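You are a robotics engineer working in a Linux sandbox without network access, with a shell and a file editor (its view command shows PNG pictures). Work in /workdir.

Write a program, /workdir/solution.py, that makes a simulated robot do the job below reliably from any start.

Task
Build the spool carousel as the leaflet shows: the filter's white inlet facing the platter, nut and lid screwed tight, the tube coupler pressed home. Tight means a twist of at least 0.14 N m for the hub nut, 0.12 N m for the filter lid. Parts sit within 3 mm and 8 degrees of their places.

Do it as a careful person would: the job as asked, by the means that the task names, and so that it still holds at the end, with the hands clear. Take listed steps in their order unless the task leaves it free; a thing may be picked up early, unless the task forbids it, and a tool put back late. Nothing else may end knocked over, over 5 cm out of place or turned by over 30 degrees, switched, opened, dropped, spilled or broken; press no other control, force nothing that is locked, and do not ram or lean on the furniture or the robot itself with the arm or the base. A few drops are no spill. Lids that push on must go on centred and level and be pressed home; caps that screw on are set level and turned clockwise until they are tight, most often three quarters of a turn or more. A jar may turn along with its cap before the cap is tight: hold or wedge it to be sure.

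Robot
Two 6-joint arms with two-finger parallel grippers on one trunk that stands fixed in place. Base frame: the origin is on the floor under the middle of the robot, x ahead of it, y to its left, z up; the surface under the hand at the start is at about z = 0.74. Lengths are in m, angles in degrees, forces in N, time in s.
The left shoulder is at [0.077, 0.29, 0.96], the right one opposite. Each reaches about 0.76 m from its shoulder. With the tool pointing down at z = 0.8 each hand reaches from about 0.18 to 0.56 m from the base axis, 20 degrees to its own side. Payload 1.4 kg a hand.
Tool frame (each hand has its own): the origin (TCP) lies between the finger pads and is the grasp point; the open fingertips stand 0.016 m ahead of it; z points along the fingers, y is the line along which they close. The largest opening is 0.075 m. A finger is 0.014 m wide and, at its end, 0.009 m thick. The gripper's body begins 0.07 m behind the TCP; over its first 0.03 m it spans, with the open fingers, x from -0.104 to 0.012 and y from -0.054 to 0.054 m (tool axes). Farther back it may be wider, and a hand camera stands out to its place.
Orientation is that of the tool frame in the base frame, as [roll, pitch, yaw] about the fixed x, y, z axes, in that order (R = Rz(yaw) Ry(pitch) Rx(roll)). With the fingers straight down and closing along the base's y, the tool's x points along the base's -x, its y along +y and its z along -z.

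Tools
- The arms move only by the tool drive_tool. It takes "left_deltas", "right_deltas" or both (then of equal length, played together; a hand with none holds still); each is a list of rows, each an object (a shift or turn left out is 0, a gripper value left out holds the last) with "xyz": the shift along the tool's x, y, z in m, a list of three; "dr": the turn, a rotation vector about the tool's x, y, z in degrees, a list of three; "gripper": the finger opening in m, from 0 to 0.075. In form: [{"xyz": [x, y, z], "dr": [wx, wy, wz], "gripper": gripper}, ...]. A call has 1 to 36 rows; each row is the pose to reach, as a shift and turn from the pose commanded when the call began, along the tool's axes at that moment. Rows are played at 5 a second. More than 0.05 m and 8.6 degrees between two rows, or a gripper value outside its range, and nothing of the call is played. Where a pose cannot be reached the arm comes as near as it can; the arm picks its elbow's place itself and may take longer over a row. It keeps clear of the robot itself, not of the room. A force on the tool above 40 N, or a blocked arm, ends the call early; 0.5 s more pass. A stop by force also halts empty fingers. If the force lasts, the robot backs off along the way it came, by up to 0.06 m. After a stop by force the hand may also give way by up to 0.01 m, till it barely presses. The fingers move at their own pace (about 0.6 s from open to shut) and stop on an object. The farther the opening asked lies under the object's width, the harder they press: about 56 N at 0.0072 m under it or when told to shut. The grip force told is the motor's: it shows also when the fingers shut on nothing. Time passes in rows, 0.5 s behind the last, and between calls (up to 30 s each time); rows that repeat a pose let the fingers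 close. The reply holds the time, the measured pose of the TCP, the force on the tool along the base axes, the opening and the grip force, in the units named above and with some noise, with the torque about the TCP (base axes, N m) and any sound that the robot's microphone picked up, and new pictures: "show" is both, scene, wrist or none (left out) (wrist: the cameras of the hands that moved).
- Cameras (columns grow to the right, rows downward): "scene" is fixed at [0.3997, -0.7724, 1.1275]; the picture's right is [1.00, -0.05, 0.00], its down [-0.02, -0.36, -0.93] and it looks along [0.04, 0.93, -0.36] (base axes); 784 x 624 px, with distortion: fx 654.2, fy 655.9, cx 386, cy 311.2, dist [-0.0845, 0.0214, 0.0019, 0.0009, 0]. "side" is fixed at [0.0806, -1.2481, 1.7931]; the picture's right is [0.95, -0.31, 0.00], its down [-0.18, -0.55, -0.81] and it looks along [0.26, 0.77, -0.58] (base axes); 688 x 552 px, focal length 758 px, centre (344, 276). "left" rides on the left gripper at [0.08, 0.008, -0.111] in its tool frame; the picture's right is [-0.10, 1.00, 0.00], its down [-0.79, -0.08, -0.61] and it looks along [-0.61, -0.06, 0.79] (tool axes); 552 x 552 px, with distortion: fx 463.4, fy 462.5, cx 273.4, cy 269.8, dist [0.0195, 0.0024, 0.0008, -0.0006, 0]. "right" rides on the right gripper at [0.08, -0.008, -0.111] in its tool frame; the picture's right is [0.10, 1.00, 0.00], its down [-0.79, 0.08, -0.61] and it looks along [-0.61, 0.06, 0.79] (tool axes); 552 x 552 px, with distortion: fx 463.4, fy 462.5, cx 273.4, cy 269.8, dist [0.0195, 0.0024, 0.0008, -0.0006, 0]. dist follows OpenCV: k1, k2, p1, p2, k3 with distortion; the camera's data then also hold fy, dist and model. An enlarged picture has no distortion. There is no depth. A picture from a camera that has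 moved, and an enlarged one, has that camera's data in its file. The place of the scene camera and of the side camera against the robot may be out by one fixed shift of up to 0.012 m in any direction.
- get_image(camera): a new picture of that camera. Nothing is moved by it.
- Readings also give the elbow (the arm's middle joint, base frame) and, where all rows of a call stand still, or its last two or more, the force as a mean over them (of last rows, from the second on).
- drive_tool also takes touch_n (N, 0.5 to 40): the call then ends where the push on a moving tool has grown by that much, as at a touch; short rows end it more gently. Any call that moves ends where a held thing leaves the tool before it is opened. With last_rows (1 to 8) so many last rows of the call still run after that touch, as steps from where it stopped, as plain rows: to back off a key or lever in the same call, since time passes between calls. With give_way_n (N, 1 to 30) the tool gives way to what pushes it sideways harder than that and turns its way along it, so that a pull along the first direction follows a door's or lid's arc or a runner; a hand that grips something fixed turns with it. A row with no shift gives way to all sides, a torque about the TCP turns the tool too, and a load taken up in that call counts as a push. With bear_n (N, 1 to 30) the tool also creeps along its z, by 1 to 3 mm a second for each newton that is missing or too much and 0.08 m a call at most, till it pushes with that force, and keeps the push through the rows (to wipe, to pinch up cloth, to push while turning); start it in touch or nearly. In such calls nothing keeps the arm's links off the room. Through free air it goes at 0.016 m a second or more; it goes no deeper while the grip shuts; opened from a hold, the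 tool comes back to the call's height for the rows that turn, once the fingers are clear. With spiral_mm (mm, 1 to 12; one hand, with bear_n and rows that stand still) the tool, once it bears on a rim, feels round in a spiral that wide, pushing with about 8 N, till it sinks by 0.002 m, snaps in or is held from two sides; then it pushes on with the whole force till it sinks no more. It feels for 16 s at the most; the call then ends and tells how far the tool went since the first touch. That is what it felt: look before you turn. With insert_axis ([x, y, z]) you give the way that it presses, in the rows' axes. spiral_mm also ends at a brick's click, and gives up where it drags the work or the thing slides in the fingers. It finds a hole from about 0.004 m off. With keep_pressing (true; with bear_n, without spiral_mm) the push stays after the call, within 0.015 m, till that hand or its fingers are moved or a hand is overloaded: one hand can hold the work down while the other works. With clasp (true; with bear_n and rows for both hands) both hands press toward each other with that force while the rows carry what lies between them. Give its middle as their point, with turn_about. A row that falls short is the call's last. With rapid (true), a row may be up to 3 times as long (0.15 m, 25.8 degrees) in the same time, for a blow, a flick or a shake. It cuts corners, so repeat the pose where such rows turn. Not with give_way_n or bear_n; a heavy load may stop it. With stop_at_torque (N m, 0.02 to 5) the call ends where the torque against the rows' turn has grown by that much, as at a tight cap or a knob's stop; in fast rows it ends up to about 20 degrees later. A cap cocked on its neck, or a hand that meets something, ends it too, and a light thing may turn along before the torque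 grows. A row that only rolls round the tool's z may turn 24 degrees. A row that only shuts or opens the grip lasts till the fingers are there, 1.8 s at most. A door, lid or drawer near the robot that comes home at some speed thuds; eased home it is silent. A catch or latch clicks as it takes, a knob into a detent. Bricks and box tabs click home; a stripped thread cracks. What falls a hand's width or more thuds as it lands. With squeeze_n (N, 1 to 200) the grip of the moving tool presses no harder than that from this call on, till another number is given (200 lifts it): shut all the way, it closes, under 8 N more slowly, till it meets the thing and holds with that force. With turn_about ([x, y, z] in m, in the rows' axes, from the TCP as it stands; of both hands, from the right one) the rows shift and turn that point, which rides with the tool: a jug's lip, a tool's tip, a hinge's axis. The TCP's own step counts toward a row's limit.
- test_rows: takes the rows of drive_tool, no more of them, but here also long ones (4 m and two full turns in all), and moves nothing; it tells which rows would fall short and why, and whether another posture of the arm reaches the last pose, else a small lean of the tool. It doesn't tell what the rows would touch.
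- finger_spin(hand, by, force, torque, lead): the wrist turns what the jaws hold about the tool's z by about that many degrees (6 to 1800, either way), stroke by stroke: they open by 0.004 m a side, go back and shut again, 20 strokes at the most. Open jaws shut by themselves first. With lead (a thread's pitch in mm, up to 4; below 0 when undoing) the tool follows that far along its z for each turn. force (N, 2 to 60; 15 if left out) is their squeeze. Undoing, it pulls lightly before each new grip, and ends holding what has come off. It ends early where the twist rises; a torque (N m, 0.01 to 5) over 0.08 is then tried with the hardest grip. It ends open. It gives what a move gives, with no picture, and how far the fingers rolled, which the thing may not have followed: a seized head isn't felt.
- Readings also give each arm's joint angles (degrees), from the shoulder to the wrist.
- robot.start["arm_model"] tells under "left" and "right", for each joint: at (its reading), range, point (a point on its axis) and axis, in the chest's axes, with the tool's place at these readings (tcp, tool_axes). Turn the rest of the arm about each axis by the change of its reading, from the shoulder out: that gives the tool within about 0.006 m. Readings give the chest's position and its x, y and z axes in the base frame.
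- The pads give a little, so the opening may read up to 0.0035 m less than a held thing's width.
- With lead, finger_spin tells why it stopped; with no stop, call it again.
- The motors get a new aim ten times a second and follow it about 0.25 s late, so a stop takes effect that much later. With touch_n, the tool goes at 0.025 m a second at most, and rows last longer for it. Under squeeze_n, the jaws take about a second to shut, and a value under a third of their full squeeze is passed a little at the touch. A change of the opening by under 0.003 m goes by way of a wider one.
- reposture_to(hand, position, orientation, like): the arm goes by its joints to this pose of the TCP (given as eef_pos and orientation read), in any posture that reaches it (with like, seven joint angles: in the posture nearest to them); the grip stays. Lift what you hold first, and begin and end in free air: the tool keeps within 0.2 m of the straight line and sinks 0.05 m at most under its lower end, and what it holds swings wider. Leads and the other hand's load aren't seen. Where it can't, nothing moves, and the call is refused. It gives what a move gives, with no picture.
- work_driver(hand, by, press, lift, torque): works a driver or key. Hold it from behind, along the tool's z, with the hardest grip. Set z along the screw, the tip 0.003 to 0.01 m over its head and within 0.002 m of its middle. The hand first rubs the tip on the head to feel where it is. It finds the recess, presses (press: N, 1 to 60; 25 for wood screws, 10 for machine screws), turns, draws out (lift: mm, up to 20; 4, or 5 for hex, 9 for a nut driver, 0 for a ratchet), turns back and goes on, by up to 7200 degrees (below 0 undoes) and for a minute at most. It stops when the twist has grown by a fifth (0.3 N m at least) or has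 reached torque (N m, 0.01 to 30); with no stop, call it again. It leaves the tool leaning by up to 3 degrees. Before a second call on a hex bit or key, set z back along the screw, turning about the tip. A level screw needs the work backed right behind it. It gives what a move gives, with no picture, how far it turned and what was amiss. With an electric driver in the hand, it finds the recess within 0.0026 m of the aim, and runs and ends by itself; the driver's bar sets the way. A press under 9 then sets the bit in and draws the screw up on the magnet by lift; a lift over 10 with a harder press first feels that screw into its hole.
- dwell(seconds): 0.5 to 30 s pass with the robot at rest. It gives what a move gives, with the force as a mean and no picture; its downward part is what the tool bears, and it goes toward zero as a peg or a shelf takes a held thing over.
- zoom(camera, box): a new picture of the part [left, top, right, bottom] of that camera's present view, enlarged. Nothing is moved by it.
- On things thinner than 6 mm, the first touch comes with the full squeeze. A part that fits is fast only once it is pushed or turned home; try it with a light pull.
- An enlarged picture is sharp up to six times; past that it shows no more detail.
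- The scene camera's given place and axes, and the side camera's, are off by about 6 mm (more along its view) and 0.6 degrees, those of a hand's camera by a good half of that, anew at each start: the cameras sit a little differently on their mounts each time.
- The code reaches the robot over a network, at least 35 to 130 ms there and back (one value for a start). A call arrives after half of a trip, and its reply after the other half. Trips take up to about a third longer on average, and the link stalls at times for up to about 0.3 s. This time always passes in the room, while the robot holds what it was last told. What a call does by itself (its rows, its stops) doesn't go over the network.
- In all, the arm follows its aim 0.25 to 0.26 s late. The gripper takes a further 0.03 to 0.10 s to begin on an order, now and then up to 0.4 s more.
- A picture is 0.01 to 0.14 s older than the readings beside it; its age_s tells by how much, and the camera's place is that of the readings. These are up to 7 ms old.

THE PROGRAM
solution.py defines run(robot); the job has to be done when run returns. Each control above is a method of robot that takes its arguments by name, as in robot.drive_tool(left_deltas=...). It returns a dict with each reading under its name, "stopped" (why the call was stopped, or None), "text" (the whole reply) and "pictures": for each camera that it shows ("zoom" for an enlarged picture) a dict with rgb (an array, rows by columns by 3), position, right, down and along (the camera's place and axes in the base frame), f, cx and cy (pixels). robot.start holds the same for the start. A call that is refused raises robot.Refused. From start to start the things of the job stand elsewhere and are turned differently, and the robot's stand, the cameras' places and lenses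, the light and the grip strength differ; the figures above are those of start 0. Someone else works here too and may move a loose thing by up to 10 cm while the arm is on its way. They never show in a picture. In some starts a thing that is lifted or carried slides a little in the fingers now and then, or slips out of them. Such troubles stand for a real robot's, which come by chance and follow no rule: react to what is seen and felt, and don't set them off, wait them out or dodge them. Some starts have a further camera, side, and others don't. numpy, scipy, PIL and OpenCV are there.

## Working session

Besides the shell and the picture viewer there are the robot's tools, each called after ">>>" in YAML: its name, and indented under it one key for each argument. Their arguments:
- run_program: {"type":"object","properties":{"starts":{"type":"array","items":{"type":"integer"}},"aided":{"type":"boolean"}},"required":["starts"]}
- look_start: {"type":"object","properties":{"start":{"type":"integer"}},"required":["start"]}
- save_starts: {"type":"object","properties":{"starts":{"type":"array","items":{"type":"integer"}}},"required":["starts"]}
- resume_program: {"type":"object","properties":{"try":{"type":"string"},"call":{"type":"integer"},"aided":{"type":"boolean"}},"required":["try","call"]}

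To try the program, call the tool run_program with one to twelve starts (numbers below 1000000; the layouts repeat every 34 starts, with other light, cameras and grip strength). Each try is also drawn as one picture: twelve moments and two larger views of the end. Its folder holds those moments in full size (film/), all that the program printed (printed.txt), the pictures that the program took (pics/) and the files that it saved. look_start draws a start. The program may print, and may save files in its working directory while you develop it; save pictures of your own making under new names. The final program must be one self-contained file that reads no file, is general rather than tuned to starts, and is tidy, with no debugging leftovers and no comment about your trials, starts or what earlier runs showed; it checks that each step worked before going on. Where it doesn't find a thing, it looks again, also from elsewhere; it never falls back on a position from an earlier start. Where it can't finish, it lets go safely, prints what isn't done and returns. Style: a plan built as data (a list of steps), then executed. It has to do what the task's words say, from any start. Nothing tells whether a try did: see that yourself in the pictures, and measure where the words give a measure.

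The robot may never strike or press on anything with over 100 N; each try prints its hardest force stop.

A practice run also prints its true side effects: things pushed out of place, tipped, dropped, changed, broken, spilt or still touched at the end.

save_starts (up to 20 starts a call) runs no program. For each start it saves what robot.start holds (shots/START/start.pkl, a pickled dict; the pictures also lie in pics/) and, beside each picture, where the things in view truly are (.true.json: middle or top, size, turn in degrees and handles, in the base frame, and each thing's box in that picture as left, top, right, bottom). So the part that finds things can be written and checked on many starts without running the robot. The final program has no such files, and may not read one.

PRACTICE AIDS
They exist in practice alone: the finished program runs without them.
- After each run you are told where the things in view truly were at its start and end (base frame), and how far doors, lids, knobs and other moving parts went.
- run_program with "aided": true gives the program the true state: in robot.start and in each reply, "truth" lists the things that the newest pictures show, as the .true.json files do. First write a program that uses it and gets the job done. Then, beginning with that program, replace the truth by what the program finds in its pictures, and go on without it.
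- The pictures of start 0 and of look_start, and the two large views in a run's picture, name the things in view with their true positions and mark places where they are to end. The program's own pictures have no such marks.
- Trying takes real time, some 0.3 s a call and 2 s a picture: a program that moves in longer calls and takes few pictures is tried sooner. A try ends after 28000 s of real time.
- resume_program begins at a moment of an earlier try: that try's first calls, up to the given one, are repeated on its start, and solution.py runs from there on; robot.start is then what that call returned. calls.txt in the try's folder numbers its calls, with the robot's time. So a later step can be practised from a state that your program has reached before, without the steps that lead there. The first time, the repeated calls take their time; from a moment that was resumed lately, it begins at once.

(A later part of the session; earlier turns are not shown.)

```bash
cd /workdir && ls && ls src dev && wc -l src/* dev/*.py
```

```text
dev
pics
runs
shots
solution.py
src
start0
state
tmp
dev:
__pycache__
an1.py
an2.py
an3.py
an4.py
an5.py
an6.py
an7.py
an8.py
an9.py
build.py
bundle.py
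c_parts_dims.py
cal1.py
cal2.py
cal3.py
cal4.py
cal5.pkl
cal5.py
cal6.py
cal7.py
cal_005.pkl
close.py
det1.py
det2.py
det3.py
det4.py
dims.py
dims2.py
dims3.py
exp1.py
exp2.py
fake.py
finger.pkl
finger.py
finger2.pkl
finger2.py
harness.py
kin.py
lib.py
m.py
ortho1.py
probe.pkl
rundet.sh
surveyopt.py
sv1.py
sv2.py
sv3.py
t1.py
t2.py
t3.py
tail.py
vis0.py
wrap.py

src:
a_geometry.py
b_solids.py
c_parts.py
d_vision.py
e_arm.py
f_calibration.py
g_finding.py
h_room.py
i_bench.py
j_grasps.py
k_skills.py
l_plan.py
   190 src/a_geometry.py
   207 src/b_solids.py
   114 src/c_parts.py
   189 src/d_vision.py
   246 src/e_arm.py
    63 src/f_calibration.py
   232 src/g_finding.py
   128 src/h_room.py
   209 src/i_bench.py
    86 src/j_grasps.py
   352 src/k_skills.py
    37 src/l_plan.py
    17 dev/an1.py
     8 dev/an2.py
    16 dev/an3.py
    23 dev/an4.py
    16 dev/an5.py
    12 dev/an6.py
     9 dev/an7.py
    16 dev/an8.py
    10 dev/an9.py
     8 dev/build.py
    29 dev/bundle.py
   129 dev/c_parts_dims.py
    59 dev/cal1.py
    33 dev/cal2.py
    30 dev/cal3.py
    24 dev/cal4.py
    19 dev/cal5.py
    21 dev/cal6.py
    14 dev/cal7.py
    21 dev/close.py
    29 dev/det1.py
    15 dev/det2.py
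    17 dev/det3.py
    13 dev/det4.py
    29 dev/dims.py
    19 dev/dims2.py
    15 dev/dims3.py
    56 dev/exp1.py
    38 dev/exp2.py
     3 dev/fake.py
    44 dev/finger.py
    23 dev/finger2.py
    41 dev/harness.py
    51 dev/kin.py
    49 dev/lib.py
     7 dev/m.py
    18 dev/ortho1.py
    31 dev/surveyopt.py
    12 dev/sv1.py
     8 dev/sv2.py
    27 dev/sv3.py
    10 dev/t1.py
    10 dev/t2.py
    18 dev/t3.py
    41 dev/tail.py
    63 dev/vis0.py
    27 dev/wrap.py
  3281 total
```

```bash
cd /workdir && cat src/e_arm.py
```

```text
# ---------------------------------------------------------------------------------------------
# The hand and the arm
# ---------------------------------------------------------------------------------------------

WIDE_OPEN = 0.075
SHELF = Shape([block('dark', (-100, 161), (-445, 445), (810, 863))])


class Hand:
    """The gripper at some opening: the outline of its fingers, and what it hides from its camera."""

    OUTLINES = ([(6.04, 2.62, 16), (6.12, 7.34, -11.05), (6.33, 20.92, -44)],
                [(5.5, 0, 16), (-4.86, 0, 16), (-17.55, 0.05, 2.18), (-47.5, 2.08, -31)])
    PIECES = ([(x, y, z) for xs, ys, z in (((-5.5, 6.5), (-0.5, 3.6), 17), ((-31, 6.7), (-0.5, 8.2), -11))
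               for x in xs for y in ys],
              [(x, y, z) for xs, ys, z in (((-31, 6.7), (-0.5, 8.2), -10), ((-100, 7), (2, 31), -62))
               for x in xs for y in ys])
    BODY = block('dark', (-110, 13), (-80, 80), (-120, -56))
    middle = np.zeros(3)

    def __init__(self, opening):
        self.half = opening / 2 / MM
        fingers = [Convex('dark', finger) for piece in self.PIECES for finger in self.pair(piece)]
        self.blocks = Shape([self.BODY] + fingers).blocks

    def pair(self, points):
        return [(np.array(points) + [0, self.half, 0]) * [1, side, 1] for side in (-1, 1)]

    def edges(self, eye):
        lines = [(a * MM, b * MM) for o in self.OUTLINES for line in self.pair(o) for a, b in zip(line, line[1:])]
        points = np.vstack([a + np.outer(np.linspace(0.15, 0.85, 12), b - a) for a, b in lines])
        return points, np.repeat([unit(b - a) for a, b in lines], 12, 0), np.ones(len(points))


class Friction:
    """Learns how far each joint trails its command: a bias and a dead band, both growing with the load."""

    SCATTER = np.diag([(0.5 * MM) ** 2] * 3 + [(0.17 * DEG) ** 2] * 3)
    DRIFT = np.diag(np.r_[[0.005, 0.02, 0.02, 0.01, 0.005, 0.005], np.zeros(18)] * DEG) ** 2

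    def __init__(self):
        self.values = DEG * np.ravel([[0, 0, -0.1, 0.03, 0, 0], [0] * 6, [0.26, 0.3, 0.3, 0.36, 0.38, 0.33], [0, 0.05, 0.06, 0.1, 0.1, 0]])
        self.doubt = np.diag(DEG * np.ravel([[0.03, 0.15, 0.2, 0.1, 0.03, 0.03], [0, 0.02, 0.02, 0.15, 0.15, 0],
                                             [0.07] * 6, [0, 0.015, 0.02, 0.05, 0.05, 0]])) ** 2

    @staticmethod
    def terms(way, load):
        return np.hstack([np.diag(term) for term in (np.ones(6), load, way, way * abs(load))])

    def lead(self, way, load):
        """What must be added to the commands of joints that go `way` (1 or -1) or are to stand (0)."""
        return self.terms(way, load) @ self.values

    def learn(self, way, load, trail, jacobian):
        moved, terms, spread = way != 0, self.terms(way, load), np.linalg.pinv(jacobian)
        noise = (spread @ self.SCATTER @ spread.T + np.eye(6) * (0.07 * DEG) ** 2)[np.ix_(moved, moved)]
        terms, miss = terms[moved], (trail - terms @ self.values)[moved]
        self.doubt = self.doubt + self.DRIFT
        weight = np.linalg.inv(terms @ self.doubt @ terms.T + noise)
        if miss @ weight @ miss < 30:
            gain = self.doubt @ terms.T @ weight
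            self.values, self.doubt = self.values + gain @ miss, self.doubt - gain @ terms @ self.doubt


class Arm:
    """One arm. The poses it takes and gives are true ones; its calibration relates them to the motors'."""

    STIFFNESS = np.array([80.0, 80.0, 80.0, 10.0, 10.0, 10.0])
    NEGLIGIBLE = np.array([0.05, 0.03, 0.03, 0.06, 0.12, 0.3]) * DEG
    # Rows: joint offsets, flex per N m of weight, play, the shoulder's step and the hand's step.
    UNITS = np.array([[DEG] * 6] * 3 + [[MM] * 3 + [DEG] * 3] * 2)
    USUAL = UNITS * [[0] * 6, [0, 0.04, 0.06, 0.45, 0.35, 0], [0.13, 0, 0, 0.02, 0.05, 0.05], [0] * 6, [0] * 6]
    SPREAD = UNITS * [[2.5] * 6, [0.001, 0.04, 0.06, 0.15, 0.15, 0.001], [0.05, 0.02, 0.03, 0.02, 0.03, 0.03],
                      [5, 5, 5, 1, 1, 0.001], [1, 1, 1.5, 0.15, 0.15, 0.1]]

    def __init__(self, robot, name, side):
        self.robot, self.name, self.chain = robot, name, Chain(side)
        self.mount, self.white = np.eye(4), np.ones(3)
        self.friction, self.slack = Friction(), np.zeros(6)
        self.q = None
        self.take(robot.start)
        self.adjust(self.USUAL)
        self.aim = self.chain.forward(self.q)
        self.lens = View(robot.start['pictures'][name])
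        self.told_camera = inv(self.aim) @ self.lens.told

    # Readings and calibration

    def take(self, reply):
        self.reply = reply
        turn = Rotation.from_euler('xyz', self.reading('orientation'), degrees=True).as_matrix()
        q = self.chain.inverse(pose(turn, self.reading('eef_pos')))
        if np.isnan(q).any():
            q = self.reading('joint angles')[[0, 1, 3, 4, 5, 6]] * DEG
        if self.q is not None:
            self.slack = np.clip(self.slack + (q - self.q) / (0.15 * DEG), -1, 1)
        self.q = q
        self.width = float(self.reading('grip_width'))

    def reading(self, name):
        return np.array(self.reply[f'{self.name}_{name}'], float)

    def adjust(self, errors):
        self.errors = errors
        self.offsets, self.flex, self.play = errors[:3]
        self.true = Chain(self.chain.side, *errors[3:])
        self.goal = self.pose

    def deviation(self, q, slack):
        return self.offsets + self.flex * self.chain.gravity(q) - self.play * slack

    @property
    def pose(self):
        return self.true.forward(self.q + self.deviation(self.q, self.slack))

    @property
    def camera(self):
        """The camera's pose in the tool's frame."""
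        return self.mount @ self.told_camera

    def motors(self, T):
        """The motor angles that put the tool at a true pose, with the play in the middle."""
        q = self.true.inverse(T)
        if np.isnan(q).any():
            raise Trouble(f'the {self.name} arm cannot reach that far')
        return q - self.deviation(q - self.offsets, 0)

    def room(self, T):
        q = self.true.inverse(T)
        return np.minimum(Chain.room(q), Chain.room(q - self.offsets))

    # Pictures

    def view(self, picture, q, slack, opening):
        tool = self.true.forward(q + self.deviation(q, slack))
        view = View(picture, blockers=[(Hand(opening), tool), (SHELF, np.eye(4))], white=self.white)
        view.place = tool @ self.mount @ inv(self.chain.forward(q)) @ view.told
        view.tool, view.source = tool, (picture, q, slack, opening)
        return view

    def look(self):
        """A fresh picture from the hand's camera."""
        reply = self.reply
        if self.name not in reply.get('pictures', {}):
            reply = self.robot.get_image(camera=self.name)
        self.reply = dict(self.reply, pictures={})
        return self.view(reply['pictures'][self.name], self.q, self.slack, self.width)

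    def zoom(self, point, radius):
        """An enlarged picture of what lies within `radius` of a point."""
        self.lens.place = self.pose @ self.camera
        size = self.lens.size
        half = int(np.clip(radius / self.lens.pixel_size(point), size.min() / 8, size.min() / 2 - 1))
        u, v = np.clip(self.lens.project(point), half, size - half).astype(int).tolist()
        reply = self.robot.zoom(camera=self.name, box=[u - half, v - half, u + half, v + half])
        return self.view(reply['pictures']['zoom'], self.q, self.slack, self.width)

    # Motion

    def drive(self, qs, grip=None, show=False, **options):
        """Commands motor angles, one set a row; steps that are too long for a row are divided."""
        aims, last = [], self.aim
        for q in qs:
            step = difference(self.chain.forward(q), last)
            count = int(max(np.linalg.norm(step[:3]) / 0.048, np.linalg.norm(step[3:]) / (8.3 * DEG))) + 1
            aims += [nudged(last, step * (k + 1) / count) for k in range(count)]
            last = aims[-1]
        for first in range(0, len(aims), 36):
            batch = aims[first:first + 36]
            deltas = [inv(self.aim) @ aim for aim in batch]
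            rows = [{'xyz': d[:3, 3].tolist(), 'dr': (rotvec(d) / DEG).tolist()} for d in deltas]
            if grip is not None:
                rows[0]['gripper'] = float(np.clip(grip, 0, WIDE_OPEN))
            if show and first + 36 >= len(aims):
                options['show'] = 'wrist'
            self.take(self.robot.drive_tool(**{self.name + '_deltas': rows}, **options))
            self.aim = batch[-1]
            why = self.reply['stopped'] or next((v for k, v in self.reply.items() if 'out of reach' in k), None)
            if why:
                self.anchor()
                raise Trouble(f'the {self.name} arm was stopped: {why}')

    @property
    def command(self):
        return self.chain.inverse(self.aim)

    def anchor(self):
        """Sets the commanded pose outright, to where the arm is."""
        T = self.chain.forward(self.q)
        angles = Rotation.from_matrix(T[:3, :3]).as_euler('xyz', degrees=True)
        with suppress(self.robot.Refused):
            self.take(self.robot.reposture_to(hand=self.name, position=T[:3, 3].tolist(), orientation=angles.tolist()))
        self.aim, self.goal = T, self.pose

    def pushing(self, q, wrench):
        """What must be added to the motors' commands for the tool to exert a wrench."""
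        return self.chain.jacobian(q, self.chain.forward(q)[:3, 3]).T @ wrench / self.STIFFNESS

    def follow(self, path, hold=0, grip=None, show=False, free=True, wrench=None, **options):
        """Moves through true poses, one a row. In free air it learns how far each joint trails."""
        way, travel, edge, rows = np.zeros(6), np.zeros(6), self.q - self.play * self.slack, []
        for T in path:
            q = self.motors(T)
            change = np.where(abs(q - edge) > self.NEGLIGIBLE, q - edge, 0)
            travel = np.where(change * travel < 0, 0, travel) + change
            way, edge = np.sign(travel), edge + change
            rest = np.where(way == 0, self.q, edge + self.play * way)
            rows.append(rest + self.friction.lead(way, self.chain.gravity(q)) + (0 if wrench is None else self.pushing(q, wrench)))
        self.goal = path[-1]
        self.drive(rows + rows[-1:] * hold, grip, show, **options)
        if free and hold:
            way, jacobian = way * (abs(travel) > 0.35 * DEG), self.chain.jacobian(q, self.aim[:3, 3])
            self.friction.learn(way, self.chain.gravity(q), rows[-1] - self.q, jacobian)

    def glide(self, T, step=0.03, **options):
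        """Moves straight to a pose, at most `step` a row, easing in and out."""
        self.follow(straight(self.goal, T, step), **options)

    def error(self, T, point=(0, 0, 0)):
        """How far a point that rides with the tool is from where it would be with the tool at T."""
        return apply(self.pose, point) - apply(T, point)

    def descend(self, T, tolerance, point=(0, 0, 0), step=0.01):
        """Comes down on a pose in free air; if it misses sideways, it rises a little and comes down again."""
        self.glide(T, step, hold=1)
        for _ in range(3):
            if np.linalg.norm(self.error(T, point) * [1, 1, 0.5]) > tolerance:
                self.follow([raised(T, 0.005), raised(T, 0.005), raised(T, 0.002), T], hold=1)

    def grip(self, opening, rows=3, **options):
        self.drive([self.command] * rows, opening, **options)


def eased(length):
    """Fractions of a way that is `length` rows long at full speed."""
    count = int(np.ceil(length * 1.3 + 0.5 * (length > 0.6))) or 1
    t = np.arange(1, count + 1) / count
    return 0.4 * t + 0.6 * t * t * (3 - 2 * t)


def straight(start, end, step):
    change = difference(end, start)
    length = max(np.linalg.norm(change[:3]) / step, np.linalg.norm(change[3:]) / (8 * DEG))
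    return [nudged(start, change * t) for t in eased(length)]
```

```bash
cd /workdir && cat src/k_skills.py src/l_plan.py
```

```text
# ---------------------------------------------------------------------------------------------
# Taking and putting
# ---------------------------------------------------------------------------------------------

SQUEEZE = 25


@dataclass(eq=False)
class Load:
    """A part in a hand; `held` is its pose in the tool's frame."""
    arm: Arm
    part: Thing
    held: np.ndarray
    width: float

    @property
    def spheres(self):
        dots = apply(self.held, self.part.shape.dots[::4])
        return np.c_[dots, np.full(len(dots), 2 * MM)]

    def update(self):
        self.part.pose = self.arm.pose @ self.held


class Handler(Bench):
    """Takes parts up, carries them and sets them down."""

    def __init__(self, robot, plan):
        super().__init__(robot, plan)
        self.load, self.tried = None, []

    def choose(self, part, seat, arms, near=None):
        """The (cost, arm, grasp) that best takes a part to a seat; `near` is a tool pose to keep to."""
        table, options = grasps(part, self.besides(part)), []
        poses = part.pose @ table
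        for arm in arms:
            room = self.room(arm, part)
            costs = taking_effort(arm, part, table, room)
            rows = np.isfinite(costs).any(1)
            costs[rows] += best_turned(putting_effort(arm, part.kind, table[rows], seat, room), seat.turns)
            for tried_arm, T in self.tried:
                if tried_arm is arm and np.linalg.norm(T[:3, 3] - part.middle) < 0.05:
                    costs += 3 * np.exp(-(np.linalg.norm(poses[..., :3, :3] - T[:3, :3], axis=(2, 3)) / 0.5) ** 2)
            change = 0 if near is None else 3 * np.minimum(np.linalg.norm(poses[..., :3, :3] - near[:3, :3], axis=(2, 3)), 0.5)
            best = np.unravel_index((costs + change).argmin(), costs.shape)
            options.append((costs[best], arm, table[best]))
        return min(options, key=lambda option: option[0])

    def over(self, arm, part, grasp, gap):
        """The tool's pose for a grasp, raised till the fingertips are `gap` above the part."""
        T = part.pose @ grasp
        return above(arm, T, part.top + gap - apply(T, [[0.006, 0, 0.016], [-0.006, 0, 0.016]])[:, 2].min())

    def lose(self, part, point):
        """Forgets a part that is not where it was thought to be, and looks for it round a point."""
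        self.things.remove(part)
        self.mistakes.append((part.kind, part.middle))
        self.recover(part.kind, point)

    def locate(self, arm, part, reach):
        fit = self.measure(arm, part, reach=reach)
        if fit is None:
            self.lose(part, part.middle)
            raise Trouble(f'the {part.kind} was not where it had been seen')
        part.pose = fit.pose

    def take(self, part, seat, arm, grasp):
        """Picks a part up so that it can go to a seat."""
        kind = KINDS[part.kind]
        opening = min(kind.width * MM + ELBOW_ROOM, WIDE_OPEN)
        T, room = self.over(arm, part, grasp, 0.025), self.room(arm)
        lookouts = [above(arm, T, height) for height in np.arange(0, 0.1, 0.01)]
        self.go(arm, lookouts[(room.clearance(lookouts, hull(WIDE_OPEN)) > 0.012).argmax()], WIDE_OPEN)
        self.track_around(arm.look(), part.middle)
        for reach in (0.01, 0.003):
            self.locate(arm, part, reach)
            cost, _, grasp = self.choose(part, seat, [arm], arm.goal)
            log('  grasp', f'{cost:.2f}', tool_text(part.pose @ grasp))  #DEV
            if cost == np.inf:
                raise Trouble(f'there is no room to take the {part.kind}')
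            if arm.width > opening + 0.003:
                arm.grip(opening, rows=1, squeeze_n=SQUEEZE)
            T = self.over(arm, part, grasp, 0.006)
            change = difference(T, arm.goal)
            if np.linalg.norm(change[3:]) > 12 * DEG:
                self.go(arm, T, show=False)
            elif np.linalg.norm(change[:3]) > 3 * MM or np.linalg.norm(change[3:]) > 3 * DEG:
                arm.glide(T, 0.015, hold=1)
        T = part.pose @ grasp
        self.tried.append((arm, T))
        arm.descend(T, 1.2 * MM, PAD)
        log('  down', arm.error(T, PAD) / MM)  #DEV
        held = inv(arm.pose) @ part.pose
        arm.grip(0, rows=1, squeeze_n=SQUEEZE)
        log('  shut', f'{arm.width / MM:.1f}', arm.reading('gripper_force'), arm.error(T, PAD) / MM)  #DEV
        if not -4 < arm.width / MM - kind.width < 1.5:
            arm.grip(opening)
            arm.glide(self.over(arm, part, grasp, 0.02), 0.015)
            raise Trouble(f'the fingers did not get hold of the {part.kind}')
        held = pose(swing(held[:3, 2], held[:3, 2] * [1, 0, 1]) @ held[:3, :3], held[:3, 3] * [1, 0, 1])
        self.load = Load(arm, part, held, arm.width)
        arm.follow([above(arm, T, 0.035 * t) for t in eased(3)], hold=1, free=False)
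        self.feel()

    def feel(self):
        """Checks that the load is still in the fingers."""
        load = self.load
        if load.arm.width < load.width - 0.005:
            self.load = None
            self.lose(load.part, (load.part.middle + load.arm.pose[:3, 3]) / 2 * [1, 1, 0] + UP * TABLE)
            raise Trouble(f'the {load.part.kind} slipped out of the fingers')
        load.update()

    def sight_load(self, view):
        """Measures how the load sits in the fingers; it may have slid down in them."""
        load = self.load
        load.update()
        part, shape, across = load.part, load.part.shape, unit(view.tool[:3, 1] * [1, 1, 0])
        axes = np.kron(np.eye(2), np.c_[np.cross(across, UP), across, UP])
        others = in_the_way(view, shape, part.pose, self.besides(part))
        T = slide(view, shape, part.pose, 0.003, others)[0]
        spread = axes @ np.diag(np.square([1 * MM, 0.4 * MM, 0.8 * MM, 0.6 * DEG, 1.5 * DEG, 3 * DEG])) @ axes.T
        fit = fit_edges([view], shape, T, spread, 1.2 * MM, others, part.pose)
        show(view, f'held {part.kind} {fit.share:.2f}', [(shape, fit.pose, others)])  #DEV
        log('  held', f'{fit.share:.2f} {fit.seen:.0f}', step_text(fit.pose, part.pose, axes))  #DEV
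        if fit.share > 0.3:
            load.held, part.pose = inv(view.tool) @ fit.pose, fit.pose

    def carry(self, seat):
        """Carries the load over a seat. Gives the turn about the seat's axis with which it is to go in."""
        load = self.load
        arm, turns = load.arm, np.array([spin(yaw * DEG) for yaw in YAWS])
        costs = putting_effort(arm, load.part.kind, turns @ inv(load.held), seat, self.room(arm, load.part))
        costs[YAWS % seat.turns > 0] = np.inf
        if costs.min() == np.inf:
            raise Trouble(f'there is no room to put the {load.part.kind} down')
        turn = turns[costs.argmin()]
        nearby = [t.top for t in self.built if apart(t.pose, seat.pose) < 0.06]
        height = max([seat.entry + HOVER] + [top + 0.008 - seat.pose[2, 3] for top in nearby])
        T = above(arm, seat.pose @ turn @ inv(load.held), height)
        log('  put', f'{costs.min():.2f}', tool_text(T))  #DEV
        self.go(arm, T, load=load)
        self.feel()
        return turn

    def release(self):
        """Lets go of the load and lifts the hand clear of it."""
        load, self.load = self.load, None
        arm, part = load.arm, load.part
        load.update()
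        arm.follow([arm.pose], free=False)
        arm.grip(min(KINDS[part.kind].width * MM + 8 * MM, WIDE_OPEN), rows=2)
        self.withdraw(arm, max(t.top for t in self.things if apart(t.pose, part.pose) < 0.01))

    def withdraw(self, arm, height):
        """Lifts a hand straight up till its fingertips are above some height."""
        T = arm.pose
        rise = max(height + 0.012 - apply(T, [0, 0, 0.016])[2], 0.005)
        arm.follow([above(arm, T, rise * t) for t in eased(rise / 0.012)], hold=2, show=True)

    def free_seats(self, part):
        """Some free places on the table, near the base, where a part may be set down."""
        points = level_grid(0.02, bounds=((0.24, 0.58), (-0.36, 0.42))).reshape(-1, 3)
        points = points[(points[:, :2] @ self.area.equations[:, :2].T + self.area.equations[:, 2]).max(1) < 0.02]
        boxes = [box for t in self.besides(part) if t.kind != 'leaflet' for box in footprints(t.shape, t.pose)]
        gaps = Room(boxes + self.clutter, self.all('leaflet')[0].pose, self.wall).distance(points) - part.shape.radius
        merit = np.minimum(gaps, 0.04) - 0.1 * np.linalg.norm(points[:, :2] - [0.38, 0], axis=1)
        seats = []
        for i in np.argsort(-merit):
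            if gaps[i] > 0.012 and len(seats) < 6 and all(np.linalg.norm(points[i] - s.pose[:3, 3]) > 0.07 for s in seats):
                seats.append(Seat(pose(p=points[i]), drop=0.0))
        return seats

    def set_down(self, seat):
        """Sets the load down on the table."""
        load = self.load
        arm, part = load.arm, load.part
        turn = self.carry(seat)
        self.sight_load(arm.zoom(part.middle, part.shape.size + 0.01))
        T = seat.pose @ turn @ inv(load.held)
        arm.glide(raised(T, 0.005), 0.01, hold=1)
        arm.glide(raised(T, -0.002), 0.003, hold=1, free=False)
        self.release()
        part.pose = pose(p=[*part.pose[:2, 3], TABLE]) @ spin(heading(part.pose))

    def fetch(self, kind, seat):
        """Picks up a part for a seat; where that is awkward or out of reach, by way of a free place."""
        for _ in range(3):
            if not self.loose(kind):
                self.recover(kind, self.base.middle)
            if not self.loose(kind):
                raise Trouble(f'the {kind} is not to be seen')
            options = [(*self.choose(part, seat, self.arms), part, seat) for part in self.loose(kind)]
            cost, arm, grasp, part, _ = min(options, key=lambda option: option[0])
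            if cost > AWKWARD:
                for place in self.free_seats(part):
                    first = self.choose(part, place, self.arms)
                    if first[0] < cost:
                        was = part.pose
                        for turn in range(0, 360, 360 if seat.turns == 10 else 50):
                            part.pose = place.pose @ spin(turn * DEG)
                            total = 0.4 * first[0] + self.choose(part, seat, self.arms)[0] + 2 + 8 * (kind == 'washer')
                            options.append((total, *first[1:], part, Seat(part.pose, seat.turns // 360 * 350 + 10)))
                        part.pose = was
            cost, arm, grasp, part, place = min(options, key=lambda option: option[0])
            log(kind, arm.name, f'{cost:.2f}', tool_text(part.pose @ grasp), 'via free place' * (place is not seat))  #DEV
            if cost == np.inf:
                raise Trouble(f'the {kind} is out of reach')
            self.take(part, place, arm, grasp)
            if place is seat:
                return
            self.set_down(place)
        raise Trouble(f'the {kind} could not be brought within reach')


class Fitter(Handler):
    """Puts parts in their places on the base."""

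    def seat(self, step):
        """The seat of a step's part, as things stand now."""
        return Seat(self.onto(step).pose @ step.seat, step.turns, step.entry * MM, step.drop * MM, 90 * bool(step.twist))

    def onto(self, step):
        return next(t for t in self.built if t.kind == step.onto)

    def sight_base(self, arm):
        """Brings the base's pose up to date from the hand's camera; if it has been moved, it is looked for."""
        view, base = arm.look(), self.base
        others = in_the_way(view, base.shape, base.pose, self.besides(base))
        level = pose(p=[*base.pose[:2, 3], TABLE]) @ spin(heading(base.pose))
        spread = [3 * MM, 3 * MM, 1 * MM, 0.2 * DEG, 0.2 * DEG, 2 * DEG]
        fit = fit_edges([view], base.shape, level, spread, 2 * MM, others)
        if fit.share < 0.7:
            fits = [fit_edges([view], base.shape, slide(view, base.shape, level, 0.012, others)[0], spread, 3 * MM, others), fit]
            fit = max(fits, key=lambda fit: fit.share)
        show(view, f'base {fit.share:.2f}', [(base.shape, fit.pose, others)])  #DEV
        log('  base', f'{fit.share:.2f} {fit.seen:.0f}', step_text(fit.pose, base.pose), f'z {(fit.pose[2, 3] - TABLE) / MM:.1f}')  #DEV
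        if fit.share < 0.45:
            self.seek_base(arm, view)
            raise Trouble('the base was not where it had been')
        self.shift(base, fit.pose)

    def seek_base(self, arm, view):
        """Looks for the base, first in a picture at hand and then from higher up."""
        base, load = self.base, self.load
        carried = models([load.part]) if load else []
        on_top = [(part.shape, inv(base.pose) @ part.pose) for part in self.built[1:]]
        for T in [None, *self.circle(arm, base.middle, 6, (0.3, 0.38))]:
            if T is not None:
                self.go(arm, T, load=load)
                view, carried = arm.look(), [(load.part.shape, arm.pose @ load.held)] if load else []
            fit = find_base(view, lambda B: carried + [(shape, B @ local) for shape, local in on_top])
            if fit:
                self.shift(base, pose(p=[*fit.pose[:2, 3], TABLE]) @ spin(heading(fit.pose)))
                return

    def line_up(self, step, turn):
        """Measures the load and its seat afresh. Gives the tool's pose that puts it in the seat."""
        load, onto = self.load, self.onto(step)
        arm, part = load.arm, load.part
        self.feel()
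        self.sight_base(arm)
        entry = raised(self.seat(step).pose, step.entry * MM)[:3, 3]
        view = arm.zoom((part.middle + entry) / 2, part.shape.size + np.linalg.norm(part.middle - entry) / 2 + 0.006)
        self.sight_load(view)
        if onto is not self.base:
            spread = [1 * MM, 1 * MM, 0.3 * MM, 0.3 * DEG, 0.3 * DEG, 5 * DEG]
            fit = self.measure(arm, onto, spread=spread, reach=0.002, view=None if onto.shape.size > 0.05 else view)
            if fit:
                onto.pose = fit.pose
        seat = self.seat(step).pose @ turn
        if step.turns == 10:
            seat = seat @ spin(heading(inv(seat) @ part.pose))
        return seat @ inv(load.held)

    def push(self, path, force, hold=1):
        """Moves the load along a path while pushing it down."""
        arm, push = self.load.arm, -UP * force
        arm.follow(path, hold, free=False, wrench=np.r_[push, np.cross(path[-1][:3, :3] @ self.load.held[:3, 3], push)])

    def engage(self, step):
        """Brings the load into the mouth of its seat. Gives the tool's pose that puts it all the way in."""
        load, entry = self.load, step.entry * MM
        arm, depth = load.arm, min(6 * MM, entry - step.drop * MM + 2 * MM)
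        turn = self.carry(self.seat(step))
        T = self.line_up(step, turn)
        for attempt in range(4):
            log('  line up', arm.error(T, load.held[:3, 3]) / MM)  #DEV
            arm.descend(raised(T, entry + 5 * MM), 0.9 * MM, load.held[:3, 3])
            log('  settled', arm.error(T, load.held[:3, 3]) / MM)  #DEV
            if step.kind != 'ball':
                T = self.line_up(step, turn)
            tip = load.held[:3, 3]
            log('  before', arm.error(T, tip) / MM)  #DEV
            side_look(arm, load.part.middle)  #DEV
            arm.glide(raised(T, entry - depth), 0.003, hold=2, free=False)
            log('  entered', arm.error(raised(T, entry), tip) / MM, arm.reading('wrist_force'))  #DEV
            if arm.error(T, tip)[2] < entry - depth + 2.5 * MM:
                return T
            rim = raised(T, arm.error(T, tip)[2] - MM)
            spiral = [shifted(rim, polar((0.4 + 0.09 * k) * MM, k * 0.9, 0.0)) for k in range(24)]
            self.push(spiral + [rim], 3)
            log('  felt round', arm.error(raised(T, entry), tip) / MM, arm.reading('wrist_force'))  #DEV
            if arm.error(T, tip)[2] < entry - depth + 2.5 * MM:
                return T
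            arm.glide(raised(T, entry + 0.012), 0.006, hold=1, free=False)
            T = self.line_up(step, turn)
        raise Trouble(f'the {step.kind} does not go in')

    def press(self, T, force):
        arm, tip = self.load.arm, self.load.held[:3, 3]
        for share in (0.5, 1, 1, 0):
            self.push([raised(T, arm.error(T, tip)[2])], force * share)
            log('  press', share, arm.error(T, tip) / MM, arm.reading('wrist_force'), sound(arm))  #DEV

    def install(self, step):
        load = self.load
        arm, part = load.arm, load.part
        T = self.engage(step)
        if step.twist:
            self.screw(step, T)
        else:
            arm.glide(raised(T, step.drop * MM), 0.008, hold=2, free=False)
            log('  down', arm.error(T, load.held[:3, 3]) / MM, arm.reading('wrist_force'), sound(arm))  #DEV
            if step.press:
                self.press(T, step.press)
        self.feel()
        self.release()
        seat = self.seat(step).pose
        part.pose = seat @ spin(heading(inv(seat) @ part.pose))
        self.built.append(part)
        self.sight_base(arm)
        fit = self.measure(arm, part, spread=[0.5 * MM, 0.5 * MM, 5 * MM, 2 * DEG, 2 * DEG, 10 * DEG], reach=0.004)
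        side_look(arm, part.middle)  #DEV
        if fit and part.kind in ('cage', 'housing', 'lid'):
            part.pose = fit.pose

    def perform(self, step):
        self.tried = []
        for attempt in range(5):
            try:
                if self.load is None:
                    self.fetch(step.kind, self.seat(step))
                return self.install(step)
            except Trouble as trouble:
                log('TROUBLE', trouble)  #DEV
        raise Trouble(f'the {step.kind} is not in its place')

    def screw(self, step, T):
        raise NotImplementedError


# ---------------------------------------------------------------------------------------------
# The plan
# ---------------------------------------------------------------------------------------------

@dataclass(frozen=True)
class Step:
    """One part of the leaflet: it goes to `seat` in the frame of the part `onto`.

    entry and drop: how far above the seat, in mm, it begins to engage and the fingers let go of it;
    turns: it may be turned by multiples of so many degrees; press (N) and twist (N m): what makes it fast.
    """
    kind: str
    onto: str
    seat: np.ndarray
    entry: float
    drop: float = 0.0
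    turns: int = 10
    press: float = 0.0
    twist: float = 0.0


PLAN = [
    Step('cage', 'base', at(z=6), entry=61),
    *[Step('ball', 'cage', at(turn=pocket) @ at(42), entry=4, drop=3) for pocket in range(0, 360, 60)],
    Step('platter', 'base', at(z=25), entry=42),
    Step('adapter', 'platter', at(z=4), entry=22),
    Step('bearing', 'base', at(z=44), entry=23, drop=7),
    Step('washer', 'base', at(z=51), entry=16, drop=4.5),
    Step('nut', 'base', at(z=53), entry=14, twist=0.14),
    Step('post', 'base', at(120, 0, 6), entry=20, turns=90, press=15),
    Step('housing', 'base', at(120, 0, 72), entry=14, turns=360, press=15),
    Step('felt', 'housing', at(z=18), entry=20, drop=12),
    Step('lid', 'housing', at(z=32), entry=6, twist=0.12),
    Step('coupler', 'lid', at(z=6.7), entry=6, press=15),
]
```

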